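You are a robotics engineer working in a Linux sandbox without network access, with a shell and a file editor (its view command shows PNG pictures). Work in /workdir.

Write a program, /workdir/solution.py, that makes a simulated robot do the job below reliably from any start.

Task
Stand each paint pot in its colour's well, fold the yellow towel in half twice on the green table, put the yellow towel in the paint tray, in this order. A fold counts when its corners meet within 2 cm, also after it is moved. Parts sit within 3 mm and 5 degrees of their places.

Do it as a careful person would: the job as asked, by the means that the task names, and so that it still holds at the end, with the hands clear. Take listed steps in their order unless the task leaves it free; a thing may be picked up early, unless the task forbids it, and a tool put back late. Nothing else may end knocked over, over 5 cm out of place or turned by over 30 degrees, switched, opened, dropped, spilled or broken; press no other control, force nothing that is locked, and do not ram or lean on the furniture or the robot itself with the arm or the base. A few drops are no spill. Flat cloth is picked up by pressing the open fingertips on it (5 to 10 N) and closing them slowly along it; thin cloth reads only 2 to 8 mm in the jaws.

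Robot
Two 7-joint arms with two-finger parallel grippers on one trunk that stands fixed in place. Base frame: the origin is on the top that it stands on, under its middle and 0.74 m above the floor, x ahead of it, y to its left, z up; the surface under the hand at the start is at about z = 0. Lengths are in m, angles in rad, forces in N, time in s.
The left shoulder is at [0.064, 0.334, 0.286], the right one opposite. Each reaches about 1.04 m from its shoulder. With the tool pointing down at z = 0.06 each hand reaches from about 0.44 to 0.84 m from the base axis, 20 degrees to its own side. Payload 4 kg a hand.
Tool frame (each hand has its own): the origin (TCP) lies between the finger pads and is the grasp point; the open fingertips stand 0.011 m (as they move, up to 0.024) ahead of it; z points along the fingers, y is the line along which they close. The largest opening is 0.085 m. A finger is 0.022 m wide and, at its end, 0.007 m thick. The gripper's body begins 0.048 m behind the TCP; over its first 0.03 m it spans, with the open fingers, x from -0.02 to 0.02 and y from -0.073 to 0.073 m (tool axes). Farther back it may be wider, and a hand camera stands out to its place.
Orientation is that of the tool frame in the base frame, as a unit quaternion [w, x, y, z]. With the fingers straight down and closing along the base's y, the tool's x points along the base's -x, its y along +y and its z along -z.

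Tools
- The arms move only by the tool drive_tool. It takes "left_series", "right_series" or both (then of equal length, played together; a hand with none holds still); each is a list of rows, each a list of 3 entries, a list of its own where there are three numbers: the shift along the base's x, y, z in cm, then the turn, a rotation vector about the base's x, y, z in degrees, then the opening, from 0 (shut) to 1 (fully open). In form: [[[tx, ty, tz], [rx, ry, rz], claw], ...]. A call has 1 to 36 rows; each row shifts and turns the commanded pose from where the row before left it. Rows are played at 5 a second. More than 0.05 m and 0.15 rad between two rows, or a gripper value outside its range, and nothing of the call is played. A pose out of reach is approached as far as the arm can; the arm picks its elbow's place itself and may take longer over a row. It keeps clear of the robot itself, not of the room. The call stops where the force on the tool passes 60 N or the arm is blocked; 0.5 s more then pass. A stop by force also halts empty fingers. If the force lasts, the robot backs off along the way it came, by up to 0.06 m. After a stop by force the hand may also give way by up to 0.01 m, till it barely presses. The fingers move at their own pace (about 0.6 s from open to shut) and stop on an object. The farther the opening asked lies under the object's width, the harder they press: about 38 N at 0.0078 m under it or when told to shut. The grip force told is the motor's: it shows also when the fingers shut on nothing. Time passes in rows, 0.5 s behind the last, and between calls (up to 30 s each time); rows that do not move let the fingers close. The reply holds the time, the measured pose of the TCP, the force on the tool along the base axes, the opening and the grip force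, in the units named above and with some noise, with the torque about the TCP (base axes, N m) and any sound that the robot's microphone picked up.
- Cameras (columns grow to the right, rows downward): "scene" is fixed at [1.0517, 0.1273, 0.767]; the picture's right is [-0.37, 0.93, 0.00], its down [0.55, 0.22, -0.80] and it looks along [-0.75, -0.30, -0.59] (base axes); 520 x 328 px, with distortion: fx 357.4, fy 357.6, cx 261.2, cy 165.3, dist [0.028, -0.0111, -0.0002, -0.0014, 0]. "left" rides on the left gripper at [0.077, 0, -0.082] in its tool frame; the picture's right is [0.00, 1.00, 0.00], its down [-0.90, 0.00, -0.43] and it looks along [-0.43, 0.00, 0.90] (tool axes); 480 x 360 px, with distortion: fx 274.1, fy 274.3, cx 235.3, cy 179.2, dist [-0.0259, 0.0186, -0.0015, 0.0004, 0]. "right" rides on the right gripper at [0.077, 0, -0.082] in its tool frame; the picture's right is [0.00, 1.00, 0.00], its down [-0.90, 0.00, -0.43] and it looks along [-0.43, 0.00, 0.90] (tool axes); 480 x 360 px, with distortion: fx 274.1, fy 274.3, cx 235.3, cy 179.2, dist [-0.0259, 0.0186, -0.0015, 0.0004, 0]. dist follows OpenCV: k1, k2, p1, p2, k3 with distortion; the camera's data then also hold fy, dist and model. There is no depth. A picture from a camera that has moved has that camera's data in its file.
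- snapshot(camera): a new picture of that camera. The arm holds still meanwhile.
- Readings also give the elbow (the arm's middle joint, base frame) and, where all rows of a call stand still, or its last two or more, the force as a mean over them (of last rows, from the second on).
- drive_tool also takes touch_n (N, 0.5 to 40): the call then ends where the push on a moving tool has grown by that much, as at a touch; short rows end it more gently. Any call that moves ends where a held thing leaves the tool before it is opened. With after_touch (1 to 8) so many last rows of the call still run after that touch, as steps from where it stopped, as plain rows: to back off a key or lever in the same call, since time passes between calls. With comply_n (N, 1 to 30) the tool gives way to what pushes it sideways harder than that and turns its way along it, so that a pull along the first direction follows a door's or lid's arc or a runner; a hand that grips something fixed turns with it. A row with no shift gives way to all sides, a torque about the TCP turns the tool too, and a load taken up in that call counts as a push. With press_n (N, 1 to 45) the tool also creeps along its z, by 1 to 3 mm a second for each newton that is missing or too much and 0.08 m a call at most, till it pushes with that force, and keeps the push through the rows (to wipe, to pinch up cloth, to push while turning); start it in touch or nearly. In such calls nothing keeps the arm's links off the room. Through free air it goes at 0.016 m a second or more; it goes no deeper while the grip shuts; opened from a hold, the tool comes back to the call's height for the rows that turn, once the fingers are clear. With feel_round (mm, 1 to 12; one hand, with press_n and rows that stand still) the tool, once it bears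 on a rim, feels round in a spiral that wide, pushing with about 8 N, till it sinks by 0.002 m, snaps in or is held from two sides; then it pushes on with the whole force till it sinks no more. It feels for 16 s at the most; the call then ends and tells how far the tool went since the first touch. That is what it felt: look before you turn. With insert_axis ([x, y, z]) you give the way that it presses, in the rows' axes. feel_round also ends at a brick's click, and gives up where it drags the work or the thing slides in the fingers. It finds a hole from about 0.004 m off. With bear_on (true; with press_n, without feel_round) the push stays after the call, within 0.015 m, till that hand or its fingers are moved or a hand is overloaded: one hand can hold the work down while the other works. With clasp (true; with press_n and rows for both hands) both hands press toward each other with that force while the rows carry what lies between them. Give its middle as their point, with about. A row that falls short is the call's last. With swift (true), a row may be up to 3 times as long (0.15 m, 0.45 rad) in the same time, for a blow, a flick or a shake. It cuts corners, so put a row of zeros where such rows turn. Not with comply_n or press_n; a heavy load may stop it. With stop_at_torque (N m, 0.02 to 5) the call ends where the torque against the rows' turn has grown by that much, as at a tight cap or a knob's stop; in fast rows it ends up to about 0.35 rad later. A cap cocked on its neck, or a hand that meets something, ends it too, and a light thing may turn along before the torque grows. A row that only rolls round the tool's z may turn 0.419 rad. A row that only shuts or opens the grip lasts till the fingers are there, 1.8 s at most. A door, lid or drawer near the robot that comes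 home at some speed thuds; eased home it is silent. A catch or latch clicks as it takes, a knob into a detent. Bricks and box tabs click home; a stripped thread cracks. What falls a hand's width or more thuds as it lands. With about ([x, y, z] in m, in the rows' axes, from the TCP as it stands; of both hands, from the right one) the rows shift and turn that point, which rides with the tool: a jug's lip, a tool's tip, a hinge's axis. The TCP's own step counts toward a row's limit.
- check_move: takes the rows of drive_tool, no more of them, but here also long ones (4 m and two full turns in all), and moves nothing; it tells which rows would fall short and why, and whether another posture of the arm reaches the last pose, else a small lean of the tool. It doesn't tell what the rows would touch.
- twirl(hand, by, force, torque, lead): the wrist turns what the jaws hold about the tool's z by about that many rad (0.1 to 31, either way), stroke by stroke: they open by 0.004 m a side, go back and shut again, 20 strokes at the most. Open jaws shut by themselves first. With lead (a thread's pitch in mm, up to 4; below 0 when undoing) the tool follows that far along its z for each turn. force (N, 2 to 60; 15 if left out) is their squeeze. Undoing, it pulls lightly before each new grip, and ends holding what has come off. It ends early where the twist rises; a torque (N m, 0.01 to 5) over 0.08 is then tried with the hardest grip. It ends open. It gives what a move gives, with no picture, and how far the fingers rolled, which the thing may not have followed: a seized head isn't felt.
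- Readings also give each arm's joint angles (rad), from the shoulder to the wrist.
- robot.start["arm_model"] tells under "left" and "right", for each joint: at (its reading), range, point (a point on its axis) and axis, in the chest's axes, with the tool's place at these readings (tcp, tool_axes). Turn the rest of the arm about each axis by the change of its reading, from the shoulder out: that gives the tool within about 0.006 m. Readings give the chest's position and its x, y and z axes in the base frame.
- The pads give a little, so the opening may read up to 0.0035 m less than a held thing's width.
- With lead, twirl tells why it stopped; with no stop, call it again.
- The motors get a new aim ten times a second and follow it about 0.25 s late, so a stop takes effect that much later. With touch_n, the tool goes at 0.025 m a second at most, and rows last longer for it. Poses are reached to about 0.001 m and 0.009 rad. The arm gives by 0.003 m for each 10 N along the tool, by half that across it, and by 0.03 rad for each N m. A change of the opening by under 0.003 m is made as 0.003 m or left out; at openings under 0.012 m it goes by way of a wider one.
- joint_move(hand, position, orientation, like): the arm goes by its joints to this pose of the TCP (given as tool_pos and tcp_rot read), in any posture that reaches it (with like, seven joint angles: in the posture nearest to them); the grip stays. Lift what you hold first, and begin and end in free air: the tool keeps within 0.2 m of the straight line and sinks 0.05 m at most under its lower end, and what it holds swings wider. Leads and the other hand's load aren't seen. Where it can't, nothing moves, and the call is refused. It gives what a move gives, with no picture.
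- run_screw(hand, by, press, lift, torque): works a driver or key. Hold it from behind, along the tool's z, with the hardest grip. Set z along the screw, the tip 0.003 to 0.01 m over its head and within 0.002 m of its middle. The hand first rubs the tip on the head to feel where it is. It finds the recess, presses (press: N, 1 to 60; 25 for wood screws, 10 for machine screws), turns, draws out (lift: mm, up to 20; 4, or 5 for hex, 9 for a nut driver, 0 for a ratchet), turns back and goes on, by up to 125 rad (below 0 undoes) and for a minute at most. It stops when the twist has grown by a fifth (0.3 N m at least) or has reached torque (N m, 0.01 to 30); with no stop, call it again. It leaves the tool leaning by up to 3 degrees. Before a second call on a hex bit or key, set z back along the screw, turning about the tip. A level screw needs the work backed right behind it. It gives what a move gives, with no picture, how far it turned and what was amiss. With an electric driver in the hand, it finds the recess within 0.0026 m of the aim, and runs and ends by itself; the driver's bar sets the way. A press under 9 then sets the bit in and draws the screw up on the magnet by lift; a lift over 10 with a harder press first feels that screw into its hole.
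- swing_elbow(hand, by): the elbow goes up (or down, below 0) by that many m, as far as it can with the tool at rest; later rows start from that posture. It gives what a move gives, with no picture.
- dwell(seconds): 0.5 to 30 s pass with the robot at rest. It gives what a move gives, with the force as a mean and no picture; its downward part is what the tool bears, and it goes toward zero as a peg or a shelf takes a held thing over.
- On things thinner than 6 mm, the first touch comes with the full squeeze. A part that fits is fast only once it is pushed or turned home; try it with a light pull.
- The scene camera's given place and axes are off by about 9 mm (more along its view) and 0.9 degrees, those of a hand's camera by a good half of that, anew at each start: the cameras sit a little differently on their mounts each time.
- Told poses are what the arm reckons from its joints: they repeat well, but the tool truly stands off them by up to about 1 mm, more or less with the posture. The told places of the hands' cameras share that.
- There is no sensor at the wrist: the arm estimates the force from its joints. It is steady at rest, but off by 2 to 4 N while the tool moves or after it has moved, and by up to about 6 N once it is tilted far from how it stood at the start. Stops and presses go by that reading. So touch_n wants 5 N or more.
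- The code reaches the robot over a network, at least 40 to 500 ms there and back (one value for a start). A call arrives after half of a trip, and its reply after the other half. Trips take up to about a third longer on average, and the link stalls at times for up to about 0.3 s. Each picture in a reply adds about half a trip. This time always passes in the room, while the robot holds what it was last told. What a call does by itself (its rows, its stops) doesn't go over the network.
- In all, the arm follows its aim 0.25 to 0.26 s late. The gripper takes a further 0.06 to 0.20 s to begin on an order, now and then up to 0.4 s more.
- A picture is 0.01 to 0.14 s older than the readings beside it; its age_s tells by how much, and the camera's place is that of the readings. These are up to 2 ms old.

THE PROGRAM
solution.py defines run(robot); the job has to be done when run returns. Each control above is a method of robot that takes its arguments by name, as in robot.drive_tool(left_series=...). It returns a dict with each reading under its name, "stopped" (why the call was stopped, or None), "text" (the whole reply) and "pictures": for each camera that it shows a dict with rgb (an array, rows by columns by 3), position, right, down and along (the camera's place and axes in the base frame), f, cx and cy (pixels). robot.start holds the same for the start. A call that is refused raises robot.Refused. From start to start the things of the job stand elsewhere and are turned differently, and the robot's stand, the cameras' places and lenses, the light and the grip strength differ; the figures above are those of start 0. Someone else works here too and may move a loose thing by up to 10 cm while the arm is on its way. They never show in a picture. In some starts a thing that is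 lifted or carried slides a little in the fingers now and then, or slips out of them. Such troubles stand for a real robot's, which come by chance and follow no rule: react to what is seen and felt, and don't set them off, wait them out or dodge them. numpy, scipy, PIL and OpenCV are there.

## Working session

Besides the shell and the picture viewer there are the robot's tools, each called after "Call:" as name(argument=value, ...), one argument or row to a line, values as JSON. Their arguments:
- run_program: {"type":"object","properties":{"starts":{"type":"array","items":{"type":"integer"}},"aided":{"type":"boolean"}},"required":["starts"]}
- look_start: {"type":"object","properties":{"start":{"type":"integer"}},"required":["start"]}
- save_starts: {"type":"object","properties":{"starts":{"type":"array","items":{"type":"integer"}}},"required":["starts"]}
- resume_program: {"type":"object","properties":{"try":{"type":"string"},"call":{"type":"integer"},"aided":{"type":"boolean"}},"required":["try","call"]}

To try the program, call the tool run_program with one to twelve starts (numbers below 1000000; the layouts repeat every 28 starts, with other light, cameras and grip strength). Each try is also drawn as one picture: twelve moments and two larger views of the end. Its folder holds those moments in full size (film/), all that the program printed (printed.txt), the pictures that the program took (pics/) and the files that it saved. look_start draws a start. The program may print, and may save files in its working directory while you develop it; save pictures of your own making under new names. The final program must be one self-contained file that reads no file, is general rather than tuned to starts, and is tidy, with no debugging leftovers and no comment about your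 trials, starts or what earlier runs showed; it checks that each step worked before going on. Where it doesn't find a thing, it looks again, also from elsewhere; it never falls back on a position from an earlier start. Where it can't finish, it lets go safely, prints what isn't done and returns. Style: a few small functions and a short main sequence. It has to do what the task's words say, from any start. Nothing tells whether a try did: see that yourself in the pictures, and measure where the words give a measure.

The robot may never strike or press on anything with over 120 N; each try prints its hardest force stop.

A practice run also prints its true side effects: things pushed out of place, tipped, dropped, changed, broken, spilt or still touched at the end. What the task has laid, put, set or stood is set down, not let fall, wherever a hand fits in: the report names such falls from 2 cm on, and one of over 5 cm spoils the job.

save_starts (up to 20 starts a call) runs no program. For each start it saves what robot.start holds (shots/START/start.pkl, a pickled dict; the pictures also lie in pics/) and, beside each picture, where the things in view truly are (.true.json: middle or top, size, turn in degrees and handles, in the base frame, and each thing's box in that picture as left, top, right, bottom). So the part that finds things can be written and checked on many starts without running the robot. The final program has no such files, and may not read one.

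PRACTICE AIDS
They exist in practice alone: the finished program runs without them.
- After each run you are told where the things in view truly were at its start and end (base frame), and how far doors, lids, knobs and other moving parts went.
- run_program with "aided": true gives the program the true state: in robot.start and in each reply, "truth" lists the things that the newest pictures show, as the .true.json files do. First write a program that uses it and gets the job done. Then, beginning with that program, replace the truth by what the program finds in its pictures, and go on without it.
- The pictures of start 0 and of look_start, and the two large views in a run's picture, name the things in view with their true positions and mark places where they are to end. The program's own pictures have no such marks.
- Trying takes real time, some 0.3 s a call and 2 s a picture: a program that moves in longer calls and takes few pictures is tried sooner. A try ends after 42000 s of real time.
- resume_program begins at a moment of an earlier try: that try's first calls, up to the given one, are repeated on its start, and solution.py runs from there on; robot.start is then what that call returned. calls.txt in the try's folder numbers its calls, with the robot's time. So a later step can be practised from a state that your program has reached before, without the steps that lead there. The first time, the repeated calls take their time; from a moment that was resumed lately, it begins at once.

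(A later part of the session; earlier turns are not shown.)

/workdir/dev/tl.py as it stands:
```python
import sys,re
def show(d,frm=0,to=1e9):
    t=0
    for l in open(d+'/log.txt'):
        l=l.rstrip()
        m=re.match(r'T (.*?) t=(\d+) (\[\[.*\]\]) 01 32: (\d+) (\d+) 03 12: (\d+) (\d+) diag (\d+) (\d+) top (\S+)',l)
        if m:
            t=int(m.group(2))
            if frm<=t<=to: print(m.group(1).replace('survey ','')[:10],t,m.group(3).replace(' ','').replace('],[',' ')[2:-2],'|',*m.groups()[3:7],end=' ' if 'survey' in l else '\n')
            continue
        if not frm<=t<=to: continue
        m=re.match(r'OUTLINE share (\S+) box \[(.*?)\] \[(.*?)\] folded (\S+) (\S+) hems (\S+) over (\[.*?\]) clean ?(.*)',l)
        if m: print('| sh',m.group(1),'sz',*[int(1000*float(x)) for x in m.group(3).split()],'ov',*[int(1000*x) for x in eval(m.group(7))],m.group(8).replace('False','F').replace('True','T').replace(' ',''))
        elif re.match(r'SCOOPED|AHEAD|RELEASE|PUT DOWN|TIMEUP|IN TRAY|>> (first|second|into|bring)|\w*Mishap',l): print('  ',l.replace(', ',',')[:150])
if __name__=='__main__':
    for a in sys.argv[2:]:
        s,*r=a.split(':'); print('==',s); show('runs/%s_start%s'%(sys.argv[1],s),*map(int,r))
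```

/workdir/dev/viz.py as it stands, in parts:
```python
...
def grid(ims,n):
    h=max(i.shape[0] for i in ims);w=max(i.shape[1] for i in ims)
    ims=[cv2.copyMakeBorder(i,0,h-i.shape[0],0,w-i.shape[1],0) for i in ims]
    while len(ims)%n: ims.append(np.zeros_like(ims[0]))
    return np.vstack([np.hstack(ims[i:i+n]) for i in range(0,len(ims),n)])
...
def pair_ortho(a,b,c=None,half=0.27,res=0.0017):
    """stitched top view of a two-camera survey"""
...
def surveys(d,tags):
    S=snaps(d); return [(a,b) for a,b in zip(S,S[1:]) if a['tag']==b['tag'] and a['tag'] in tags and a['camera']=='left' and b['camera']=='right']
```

View /workdir/viz/a.png

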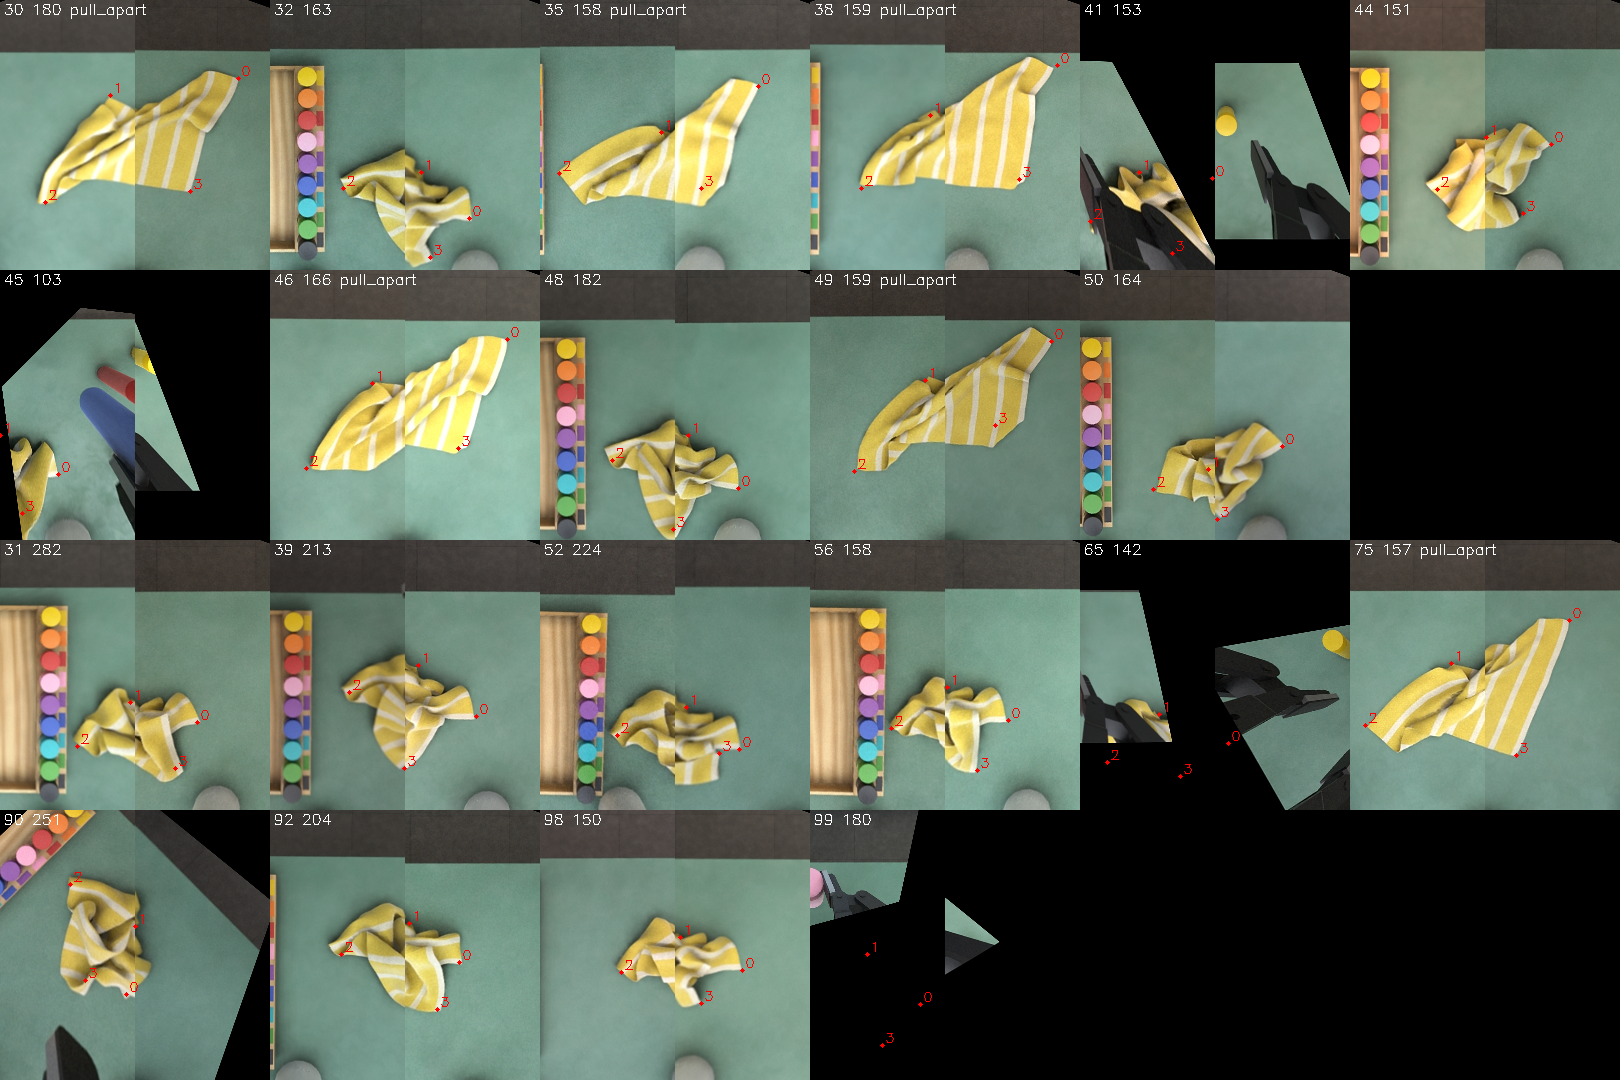

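```bash
cd /workdir; sed -n 58,90p dev/viz.py; cat > dev/sv2.py <<'E'
import sys,glob; sys.path.insert(0,'dev')
from viz import *
def sheet(runs,tag,k,out,n=6,res=0.002):
    ims=[]
    for d in sorted(sum([glob.glob(f'runs/{r}_start*') for r in runs],[])):
        P=surveys(d,(tag,))
        if len(P)>k: ims.append(pair_ortho(*P[k],res=res))
    cv2.imwrite(out,grid(ims,n))
if __name__=='__main__': sheet(sys.argv[1].split(','),sys.argv[2],int(sys.argv[3]),'viz/'+sys.argv[4]+'.png')
E
python3 dev/sv2.py 017,018 draw_over_edge 0 a
```

```text
def pair_ortho(a,b,c=None,half=0.27,res=0.0017):
    """stitched top view of a two-camera survey"""
    mid=(np.array(a['reading']['left_tool_pos'])+np.array(a['reading']['right_tool_pos']))/2
    c=np.array([0.33,mid[1]]) if c is None else c
    A,B=ortho(a['pic'],c,half,res),ortho(b['pic'],c,half,res); n=A.shape[0]
    im=np.hstack([A[:,:n//2],B[:,n//2:]]).copy(); t=towel(b) or towel(a)
    if t:
        for i,q in enumerate(t['own_corners']):
            p=(int(n/2-(q[1]-c[1])/res),int(n/2-(q[0]-c[0])/res)); cv2.circle(im,p,2,(0,0,255),-1); cv2.putText(im,str(i),(p[0]+3,p[1]-3),0,0.45,(0,0,255),1)
    cv2.putText(im,re.search(r'start(\d+)',a['file']).group(1)+' '+a['file'].split('/')[-1][1:4]+' '+a['tag'],(3,14),0,0.5,(255,255,255),1)
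    return im
def surveys(d,tags):
    S=snaps(d); return [(a,b) for a,b in zip(S,S[1:]) if a['tag']==b['tag'] and a['tag'] in tags and a['camera']=='left' and b['camera']=='right']
```

View /workdir/viz/a.png

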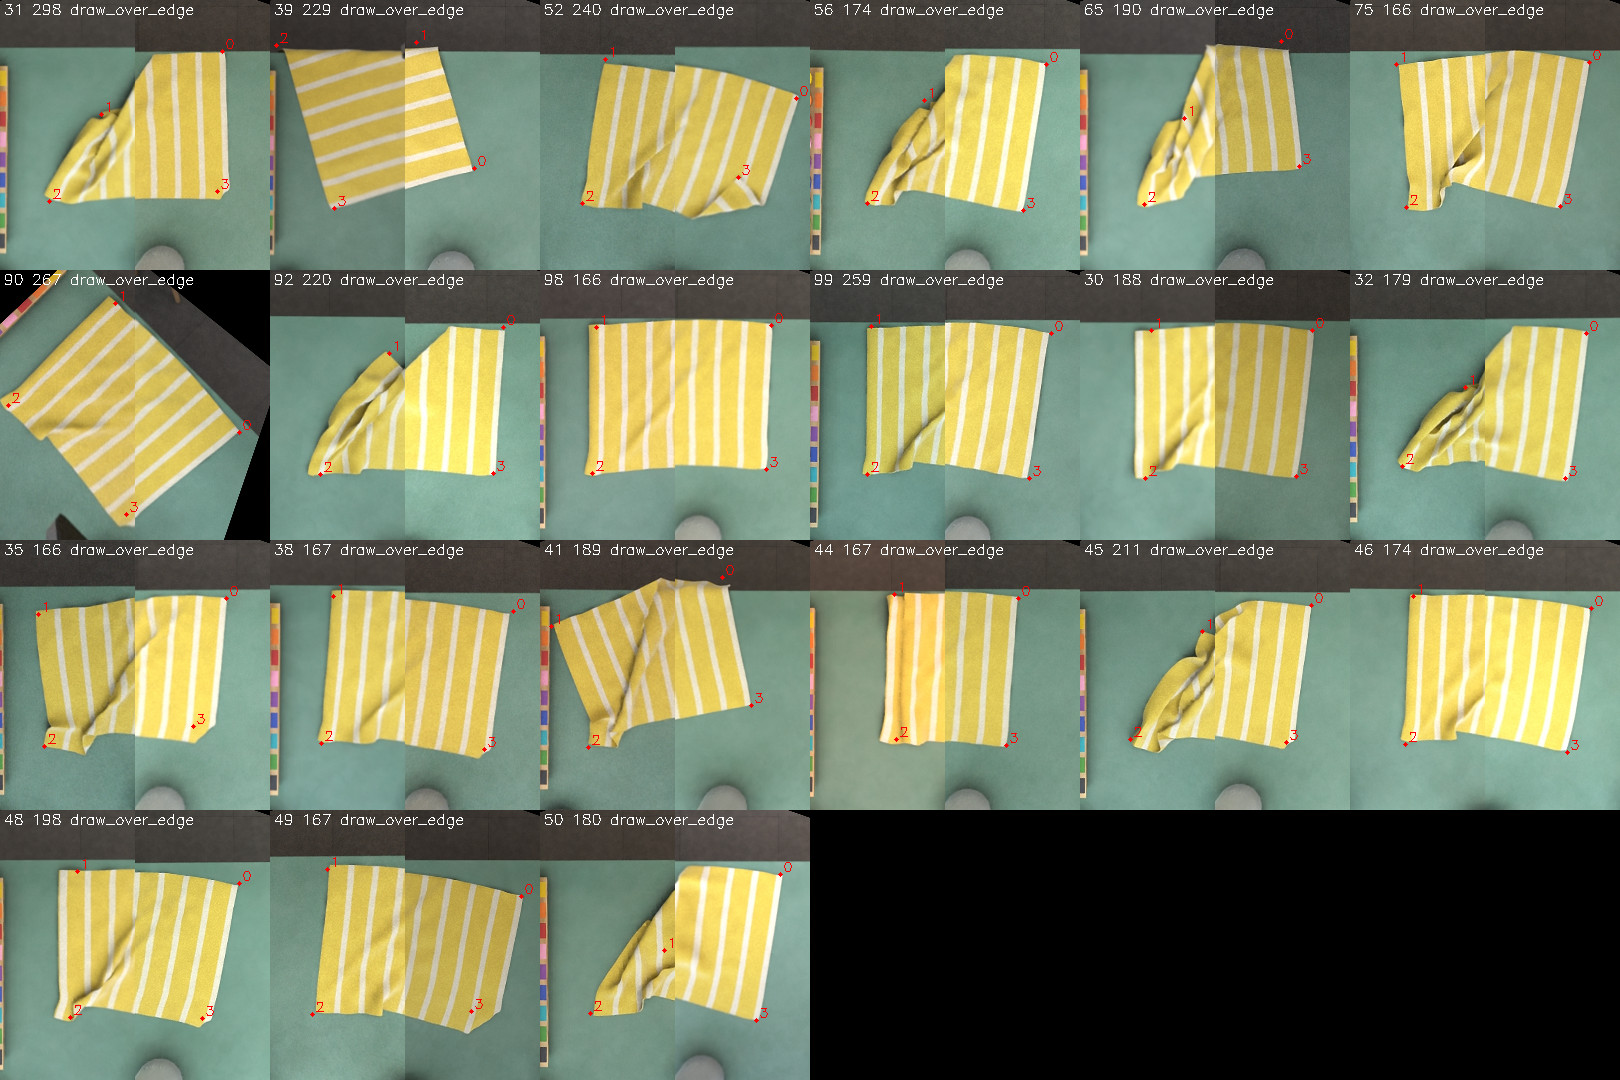

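```bash
cd /workdir; for a in 018:30 018:38 018:41 018:46 018:49; do r=${a%:*}; s=${a#*:}; python3 dev/tl.py $r $s | awk '/SCOOPED/{f=1} f' | grep -vE ">>|^hang|^scooped" | cut -c1-150 | sed 's/| [0-9]* [0-9]* [0-9]* [0-9]* *|/|/' | grep -vE "^ahead.*XX"; echo; done | awk '!seen[$0]++' | cut -c1-135
```

```text
   SCOOPED [1,1] [0.013 0.015] [([0.005,0.12,0.007],0.0015),([0.005,-0.11,0.007],0.0015)]
   AHEAD [[-0.032,0.142],[-0.03,-0.152]] True tips [[-0.126,0.114,0.085],[-0.125,-0.114,0.085]]
ahead 569 -123,142,100 -32,141,1 -31,-153,2 -123,-143,98 | 134 133 285 294
ahead 569 -123,142,100 -32,141,1 -31,-153,2 -123,-143,97 | 134 133 285 294
   RELEASE 1 [([-0.047,0.115,0.011],0.0015),([-0.047,-0.115,0.01],0.0015)]
release 574 -40,143,24 -30,142,1 -28,-154,2 -41,-144,21 | 25 25 287 296
ahead 584 -32,145,3 -29,142,1 -28,-154,1 -34,-145,3 | sh 0.51 sz 202 300 ov -29 -27 
bring_to_e 604 -284,94,3 -281,98,1 13,99,1 6,93,3 | sh 0.51 sz 306 200 ov 13 15 
   SCOOPED [1,1] [0.011 0.009] [([0.004,0.084,0.008],0.0027),([0.005,-0.083,0.008],0.0027)]
   AHEAD [[-0.198,0.102],[-0.21,-0.09]] True tips [[-0.096,0.084,0.08],[-0.096,-0.083,0.08]]
ahead 623 -195,103,3 -191,107,1 -95,95,96 -95,89,93 | 6 7 135 136
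   RELEASE -1 [([-0.188,0.093,0.011],0.0027),([-0.201,-0.072,0.012],0.0032)]
release 627 -209,104,3 -204,108,1 -187,104,26 -188,98,23 | 6 7 30 30
ahead 638 -207,105,3 -203,109,1 -202,108,6 -204,103,6 | sh 0.26 sz 157 202 ov -63 -93 
bring_to_e 654 15,72,2 17,68,-5 19,66,3 14,68,4 | sh 0.26 sz 207 154 ov 21 25 
   SCOOPED [1,1] [0.013 0.021] [([0.006,0.053,0.014],0.004),([0.005,-0.06,0.015],0.0055)]
   RELEASE 1 [([-0.136,0.585,0.021],0.004),([-0.135,0.47,0.022],0.0047)]
release 683 -129,600,33 -128,596,34 -125,592,45 -129,596,36 | 4 11 5 12
   IN TRAY (np.float64(0.22),array([0.021,0.019,1.685]),array([0.188,0.151]))
tray 699 -111,603,8 -101,598,6 -106,596,11 -111,599,10 | 11 6 4 7

   SCOOPED [-1,-1] [0.015 0.007] [([0.006,0.119,0.007],0.0021),([0.005,-0.114,0.006],0.0017)]
   AHEAD [[-0.028,0.154],[-0.03,-0.146]] True tips [[-0.126,0.117,0.084],[-0.126,-0.116,0.085]]
ahead 427 -124,145,100 -33,146,13 -34,-148,14 -124,-141,95 | 126 121 286 294
   RELEASE 1 [([-0.045,0.126,0.01],0.0021),([-0.04,-0.108,0.009],0.0017)]
release 430 -39,154,24 -27,147,10 -29,-148,7 -34,-133,19 | 20 20 287 295
ahead 440 -29,155,3 -20,147,5 -27,-148,1 -26,-136,3 | sh 0.52 sz 204 308 ov -19 -25 
bring_to_e 460 -290,91,3 -281,101,6 12,87,1 0,89,2 | sh 0.51 sz 308 201 ov 11 7 
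bring_to_e 469 -288,88,3 -280,98,6 17,96,0 6,97,2 | sh 0.51 sz 309 201 ov 17 17 
   SCOOPED [-1,-1] [0.017 0.013] [([0.004,0.078,0.011],0.0032),([0.005,-0.087,0.008],0.0023)]
   AHEAD [[-0.194,0.114],[-0.206,-0.084]] True tips [[-0.094,0.083,0.077],[-0.094,-0.083,0.081]]
ahead 486 -198,101,3 -190,110,6 -94,96,93 -95,97,89 | 12 4 134 130
ahead 486 -198,101,3 -190,111,6 -94,96,93 -95,97,89 | 13 4 134 131
   RELEASE -1 [([-0.18,0.1,0.01],0.0023),([-0.194,-0.063,0.01],0.0023)]
release 490 -212,104,3 -204,114,3 -181,113,26 -182,114,22 | 13 4 37 33
ahead 500 -211,108,3 -201,117,2 -193,119,5 -193,119,4 | sh 0.26 sz 161 207 ov -57 -79 
bring_to_e 513 7,77,3 16,70,2 20,60,4 20,60,3 | sh 0.26 sz 210 156 ov 21 19 
   SCOOPED [1,1] [0.017 0.015] [([0.005,0.053,0.011],0.004),([0.005,-0.057,0.012],0.0048)]
   RELEASE 1 [([-0.137,0.402,0.018],0.0036),([-0.137,0.291,0.019],0.0048)]
release 539 -134,425,22 -131,415,27 -126,403,40 -127,403,36 | 12 4 27 18
   IN TRAY (np.float64(0.23),array([0.007,0.023,0.   ]),array([0.196,0.154]))
tray 555 -125,426,7 -117,417,6 -110,407,8 -111,408,7 | 12 2 23 12
   SCOOPED [-1,-1] [0.009 0.015] [([0.005,0.13,0.006],0.002),([0.005,-0.104,0.007],0.0017)]
   AHEAD [[-0.044,0.144],[-0.04,-0.152]] True tips [[-0.125,0.117,0.084],[-0.125,-0.117,0.085]]
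ahead 520 -41,-151,1 -123,-142,101 -122,143,97 -43,143,1 | 130 124 294 285
   RELEASE 1 [([-0.055,0.118,0.01],0.002),([-0.057,-0.117,0.01],0.0017)]
release 524 -38,-151,1 -49,-143,24 -49,144,21 -40,144,1 | 27 22 295 287
ahead 534 -36,-151,1 -40,-146,4 -41,145,3 -40,144,1 | sh 0.51 sz 203 300 ov -39 -35 
bring_to_e 552 12,90,1 9,87,4 -283,97,2 -282,99,1 | sh 0.50 sz 306 200 ov 15 13 
   SCOOPED [-1,-1] [0.011 0.011] [([0.005,0.073,0.008],0.0024),([0.005,-0.089,0.009],0.0027)]
   AHEAD [[-0.202,0.108],[-0.208,-0.086]] True tips [[-0.094,0.082,0.08],[-0.095,-0.081,0.079]]
ahead 570 -94,96,94 -95,91,94 -200,105,2 -199,106,1 | 5 2 141 140
   RELEASE -1 [([-0.193,0.096,0.011],0.0024),([-0.198,-0.065,0.011],0.0024)]
release 574 -194,111,24 -195,107,25 -215,110,2 -213,111,1 | 4 2 30 31
ahead 585 -206,114,6 -213,111,4 -214,111,2 -212,112,1 | sh 0.26 sz 158 203 ov -69 -85 
bring_to_e 600 19,63,5 15,69,2 15,71,0 16,70,-2 | sh 0.25 sz 206 151 ov 21 23 
   SCOOPED [1,1] [0.013 0.019] [([0.005,0.054,0.014],0.0041),([0.005,-0.06,0.015],0.0051)]
   RELEASE 1 [([-0.135,0.404,0.02],0.0041),([-0.136,0.289,0.021],0.0051)]
release 627 -124,406,43 -126,413,37 -126,415,34 -127,413,32 | 9 3 13 4
   IN TRAY (np.float64(0.21),array([0.006,0.019,0.   ]),array([0.19,0.15]))
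tray 642 -106,410,11 -111,417,8 -111,417,7 -106,414,6 | 9 5 6 1
   SCOOPED [1,1] [0.021 0.011] [([0.004,0.107,0.009],0.0021),([0.004,-0.123,0.007],0.0015)]
   AHEAD [[-0.054,0.16],[-0.038,-0.138]] True tips [[-0.125,0.116,0.084],[-0.125,-0.116,0.085]]
ahead 514 -121,140,108 -60,164,14 -43,-132,13 -124,-142,95 | 114 116 282 296
   RELEASE 1 [([-0.077,0.13,0.01],0.0021),([-0.054,-0.099,0.01],0.0015)]
release 518 -66,155,32 -57,164,13 -38,-132,8 -49,-125,20 | 23 18 281 297
ahead 530 -36,159,6 -35,163,4 -35,-134,3 -41,-129,4 | sh 0.51 sz 202 302 ov -33 -33 
bring_to_e 548 -280,97,4 -282,99,3 14,98,3 9,93,4 | sh 0.51 sz 304 203 ov 17 19 
   SCOOPED [1,1] [0.015 0.015] [([0.004,0.083,0.008],0.0027),([0.005,-0.085,0.008],0.0027)]
   AHEAD [[-0.198,0.102],[-0.202,-0.098]] True tips [[-0.095,0.084,0.08],[-0.095,-0.084,0.08]]
ahead 568 -195,98,4 -197,100,3 -95,94,98 -96,89,96 | 3 5 136 140
   RELEASE -1 [([-0.184,0.091,0.012],0.0033),([-0.188,-0.076,0.012],0.0033)]
release 572 -203,99,8 -205,101,2 -184,99,27 -185,93,29 | 7 6 28 33
ahead 586 -204,100,3 -205,102,2 -202,101,8 -207,98,8 | sh 0.26 sz 155 204 ov -55 -61 
bring_to_e 604 14,70,2 15,72,0 16,66,5 13,73,6 | sh 0.26 sz 206 154 ov 21 23 
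   SCOOPED [1,1] [0.015 0.021] [([0.004,0.057,0.014],0.0048),([0.005,-0.056,0.015],0.0063)]
   RELEASE 1 [([-0.137,0.585,0.02],0.0045),([-0.138,0.473,0.024],0.0045)]
release 634 -133,595,27 -132,595,27 -126,585,43 -129,594,35 | 1 12 9 20
   IN TRAY (np.float64(0.22),array([0.018,0.017,3.122]),array([0.189,0.154]))
tray 668 -118,599,8 -116,597,7 -110,592,11 -113,599,12 | 3 8 6 9
   SCOOPED [1,1] [0.011 0.017] [([0.005,0.132,0.007],0.0017),([0.005,-0.093,0.007],0.0017)]
   AHEAD [[-0.038,0.12],[-0.038,-0.15]] False tips [[-0.126,0.112,0.085],[-0.125,-0.112,0.085]]
ahead 470 -40,-155,1 -123,-144,98 -123,140,99 -48,130,27 | 128 104 286 284
   AHEAD [[-0.04,0.126],[-0.04,-0.15]] True tips [[-0.125,0.112,0.086],[-0.125,-0.113,0.085]]
ahead 482 -41,-155,1 -123,-145,99 -123,140,100 -49,135,23 | 128 107 291 285
   RELEASE 1 [([-0.053,0.105,0.01],0.0017),([-0.059,-0.12,0.009],0.0017)]
release 485 -40,-155,1 -51,-152,21 -46,133,22 -43,140,7 | 23 17 295 285
ahead 495 -36,-154,1 -43,-154,4 -34,134,4 -38,140,4 | sh 0.51 sz 202 298 ov -35 -35 
bring_to_e 514 16,95,1 15,88,4 -272,100,3 -277,98,3 | sh 0.50 sz 308 199 ov 17 21 
   SCOOPED [1,1] [0.015 0.017] [([0.005,0.079,0.008],0.0029),([0.005,-0.081,0.008],0.0032)]
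   AHEAD [[-0.194,0.1],[-0.2,-0.1]] True tips [[-0.095,0.081,0.08],[-0.095,-0.08,0.08]]
ahead 531 -95,92,96 -96,83,99 -190,99,3 -193,97,2 | 10 4 136 135
   RELEASE -1 [([-0.18,0.084,0.012],0.0023),([-0.183,-0.073,0.013],0.0029)]
release 534 -180,94,29 -181,85,31 -209,106,5 -212,104,5 | 9 4 41 44
ahead 544 -202,102,7 -217,98,3 -210,105,2 -213,103,1 | sh 0.26 sz 156 200 ov -67 -71 
bring_to_e 559 16,59,6 11,75,3 18,67,0 17,70,-1 | sh 0.25 sz 203 150 ov 17 21 
   SCOOPED [1,1] [0.009 0.019] [([0.005,0.058,0.014],0.0041),([0.005,-0.058,0.014],0.0052)]
   RELEASE 1 [([-0.139,0.589,0.019],0.0035),([-0.137,0.472,0.024],0.0043)]
release 586 -128,584,40 -131,599,35 -129,591,36 -130,593,33 | 16 4 12 8
   IN TRAY (np.float64(0.22),array([0.008,0.017,2.603]),array([0.193,0.151]))
tray 599 -111,588,12 -113,602,8 -111,597,8 -110,597,6 | 15 2 11 5
```

```bash
cd /workdir; cat dev/t_outline.py | head -40; grep -n "def best_of" -A4 dev/p2_vision.py; grep -n "def largest_patch" -A6 dev/p2_vision.py; grep -n "def plan_grid" -A6 dev/p2_vision.py; cat dev/faket.py
```

```text
from t_bundle import *
g=source('p1_motion.py','p2_vision.py','p3_pots.py','p4_towel.py'); globals().update(g)
def outline_of(a,b):
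    tr=true_tray(a['truth']); tr=true_tray(b['truth']) if tr is None else tr
    if tr is None: tr=TR
    tray=Rectangle(tr[:2],tr[2],TRAY_HALF); edge=Rectangle(tray.world([.205,0]),tr[2],[0,0])
    v=edge.local((np.array(a['reading']['left_tool_pos'])+a['reading']['right_tool_pos'])/2)[1]; G=Bench.grid(None,v); out=[]
    for s in (a,b):
        p=picture(s,np.zeros(6)); p.hide([np.vstack([raised(tray.corners(),z) for z in(0,.052)])]); out.append(towel_in(p,raised(edge.world(G),.002)))
    l,r=out; M=np.where(l[2]&((G[...,1]>v)|~r[2]),l,r)
    return Outline(G,*M[:2]),edge,M
if __name__=='__main__':
    ims=[]
    for d in sorted(glob.glob('runs/015_start*')):
        n=int(d.split('start')[1]); TR=true_tray(start(n%28)['truths']['scene'])
        for a,b in surveys(d,('hung','placed','fold1','turned','fold2')):
            o,edge,M=outline_of(a,b); t=towel(b) or towel(a); c=edge.local(np.array(t['own_corners']))
            ends=short_ends(o); box=o.box()
            fill=lambda p:np.sum(distance(o.points,p)<.02)*CELL**2/(np.pi*.02**2)
            print(n,a['tag'],'share %.2f'%o.share,(2*box.half).round(3),[(int(e.yaw),bool(o.has_clean_hem(e)),round(distance(*o.end(e)),3).item(),[(round(fill(p),2).item(),int(np.argmin(distance(c,p))),int(1000*distance(c,p).min())) for p in o.end(e)]) for e in ends] if o.share>.7 else (o.is_folded(1),o.is_folded(2)))
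            ims.append(np.uint8(np.stack([M[1]*255,M[0]*255,M[0]*255],-1)+(M[2]&~M[0])[...,None]*60)[::-2,::-2].copy())
    cv2.imwrite('viz/a.png',grid(ims,10))
311:def best_of(matches):
312-    return max([(0.0, None), *matches], key=lambda match: match[0])
313-
314-
315-def standing_pot(picture, masks, table):
28:def largest_patch(mask):
29-    labels, _ = ndimage.label(mask)
30-    return ndimage.binary_fill_holes(labels == 1 + np.argmax(np.bincount(labels.ravel(), minlength=2)[1:]))
31-
32-
33-def crossing(eye_a, a, eye_b, b):
34-    """By how much two lines of sight miss each other, and the point between them."""
143:def plan_grid(area, step):
144-    """Points of a rectangle in its own axes."""
145-    counts = np.round(area.half / step).astype(int)
146-    return np.mgrid[-counts[0]:counts[0] + 1, -counts[1]:counts[1] + 1].transpose(1, 2, 0) * step
147-
148-
149-def best_match(picture, evidence, template, size, z, around, yaws, step):
"""fake robot with a rigid rectangle for a towel"""
import sys; sys.path.insert(0,'/workdir/dev')
from fakep import *
class FakeT(Fake):
    rect=None; folds=0; slides=0
    def truth(s):
        T=Fake.truth(s)
        if s.rect is not None: T=[t for t in T if 'towel' not in t['name']]+[dict(name='yellow towel',centre=[*s.rect.middle,0],own_corners=s.m.raised(s.rect.corners(),0).tolist(),top_z=0)]
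        return T
    def draw_towel(s,poly):
        m=s.m
        if s.rect is None: return Fake.draw_towel(s,poly)
        r=s.rect; z=0.012 if s.tray.depth(r.middle)>0 else 0.002; poly(m.raised(r.corners(),z),(200,180,85))
        for x in np.arange(r.half[0],-r.half[0]+.011,-.05): poly(m.raised(r.world([[x,r.half[1]],[x,-r.half[1]],[x-.011,r.half[1]],[x-.011,-r.half[1]]]),z),(215,215,210))
def wire(f,m):
    B=m.Bench
    def after(name,fn,before=False):
        g=getattr(B,name)
        def h(b,*a,**k):
            if before: fn(None,b,*a)
            r=g(b,*a,**k)
            if not before: fn(r,b,*a)
            return r
        setattr(B,name,h)
    def slide(r,b,strokes):
        if not r: print('  slide refused',np.array(strokes)[:,[0,-1]].round(2).tolist()); return
        S=b.edge.world(np.array(strokes)[:,[0,-1],:2]); f.slides+=1
        if f.rect is None:
            if f.slides==1: f.heap=np.r_[S[:,1].mean(0),0]
            else: f.rect=m.Rectangle(b.edge.world([-.165,b.towel_v]),b.edge.yaw+f.rng.choice([-90,90])+f.rng.normal(0,3),m.SIZES[0]/2)
            return
        a,c=[m.Rectangle(S[:,k].mean(0),m.heading(S[0,k]-S[1,k]),[0,0]) for k in(0,1)]
        f.rect=m.Rectangle(c.world(a.local(f.rect.middle))+f.rng.normal(0,.003,2),f.rect.yaw+c.yaw-a.yaw+f.rng.normal(0,1),f.rect.half)
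    def ahead(r,b,way):
        f.rect=m.Rectangle(b.edge.world([-.135,0]),b.edge.yaw,[.0987,.1475]) if way>0 else m.Rectangle(b.edge.world([-.11,0]),b.edge.yaw+90,[.0987,.0737])
    def release(r,b,way):
        t=np.mean([b.arms.tips(h)[:2] for h in m.HANDS],0)
        if f.tray.depth(t)>0: f.rect=m.Rectangle(t-way*.078*b.edge.axes[0],b.edge.yaw,m.SIZES[2]/2)
    after('slide',slide); after('corners_ahead',ahead,True); after('release',release,True)
    st=B.stances
    def stances(b,tips,lean,splay=10,opening=0.0):
        r=st(b,tips,lean,splay,opening)
        if np.abs(r-[lean,splay]).max()>6 and os.environ.get('V') and sys._getframe(1).f_code.co_name!='<genexpr>': print('  stance',m.SPY.tag,np.round(np.mean(tips,0),3),(lean,splay),'->',r.tolist())
        return r
    B.stances=stances
    pr=m.Arms.pair_room
    def pair_room(a,paths):
        r=pr(a,paths)
        if r<-.002 and os.environ.get('V'): print('  tight',m.SPY.tag,round(r,3),sys._getframe(1).f_code.co_name,[p[-1].round(2).tolist() for p in paths.values()] if sys._getframe(1).f_code.co_name=='move' else '')
        if r<-.005 and os.environ.get('V') and sys._getframe(1).f_code.co_name=='move':
            for h,P in paths.items():
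                o=paths[m.other_hand(h)]; R=a.room(h,P,other=o); k=int(R.argmin()); B_=m.arm_balls(h,P[k],a.opening[h])
                print('      ',h,k,len(P),P[k].round(2).tolist(),'min %.3f'%R[k],'alone %.3f'%a.room(h,P[k],other=False)[0],'joint %.0f'%m.posture(h,P[k])[2],'trunk %.3f'%m.ball_gap(B_[:21],m.TRUNK),'things %.3f'%m.ball_gap(B_[:16],np.vstack(list(a.things.values()))))
        return r
    m.Arms.pair_room=pair_room
    if os.environ.get('NOPOTS'):
        def fill(arms,eyes):
            for k in range(9): f.pots[k]=eyes.well(k); eyes.seated.add(k); eyes.keep(k,eyes.well(k))
        m.fill_wells=fill
if __name__=='__main__':
    for n in sys.argv[1:]:
        d=f'/tmp/fake_start{n}'; os.system(f'rm -rf {d}; mkdir -p {d}'); os.chdir(d); t0=time.time()
        spec=importlib.util.spec_from_file_location('sol','/workdir/solution.py');mod=importlib.util.module_from_spec(spec);spec.loader.exec_module(mod)
        f=FakeT(int(n)%28,mod); wire(f,mod); mod.run(f)
        print(n,'clock %.0f pics %d cpu %.0f'%(f.r['clock'],f.pics,time.time()-t0),'slides',f.slides,'mishaps',open('log.txt').read().count('PUT DOWN'),'off',[round(1000*float(np.linalg.norm(f.tray.local(f.pots[k].middle)-mod.WELLS[k])),1) for k in range(9)],flush=True)
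```

```bash
cd /workdir; diff dev/p4_towel.py dev/p4_v018.py | head -5; grep -n "def grow" dev/p1_motion.py
```

```text
284:    def grow(self, hand, tree, via, allowed):
```

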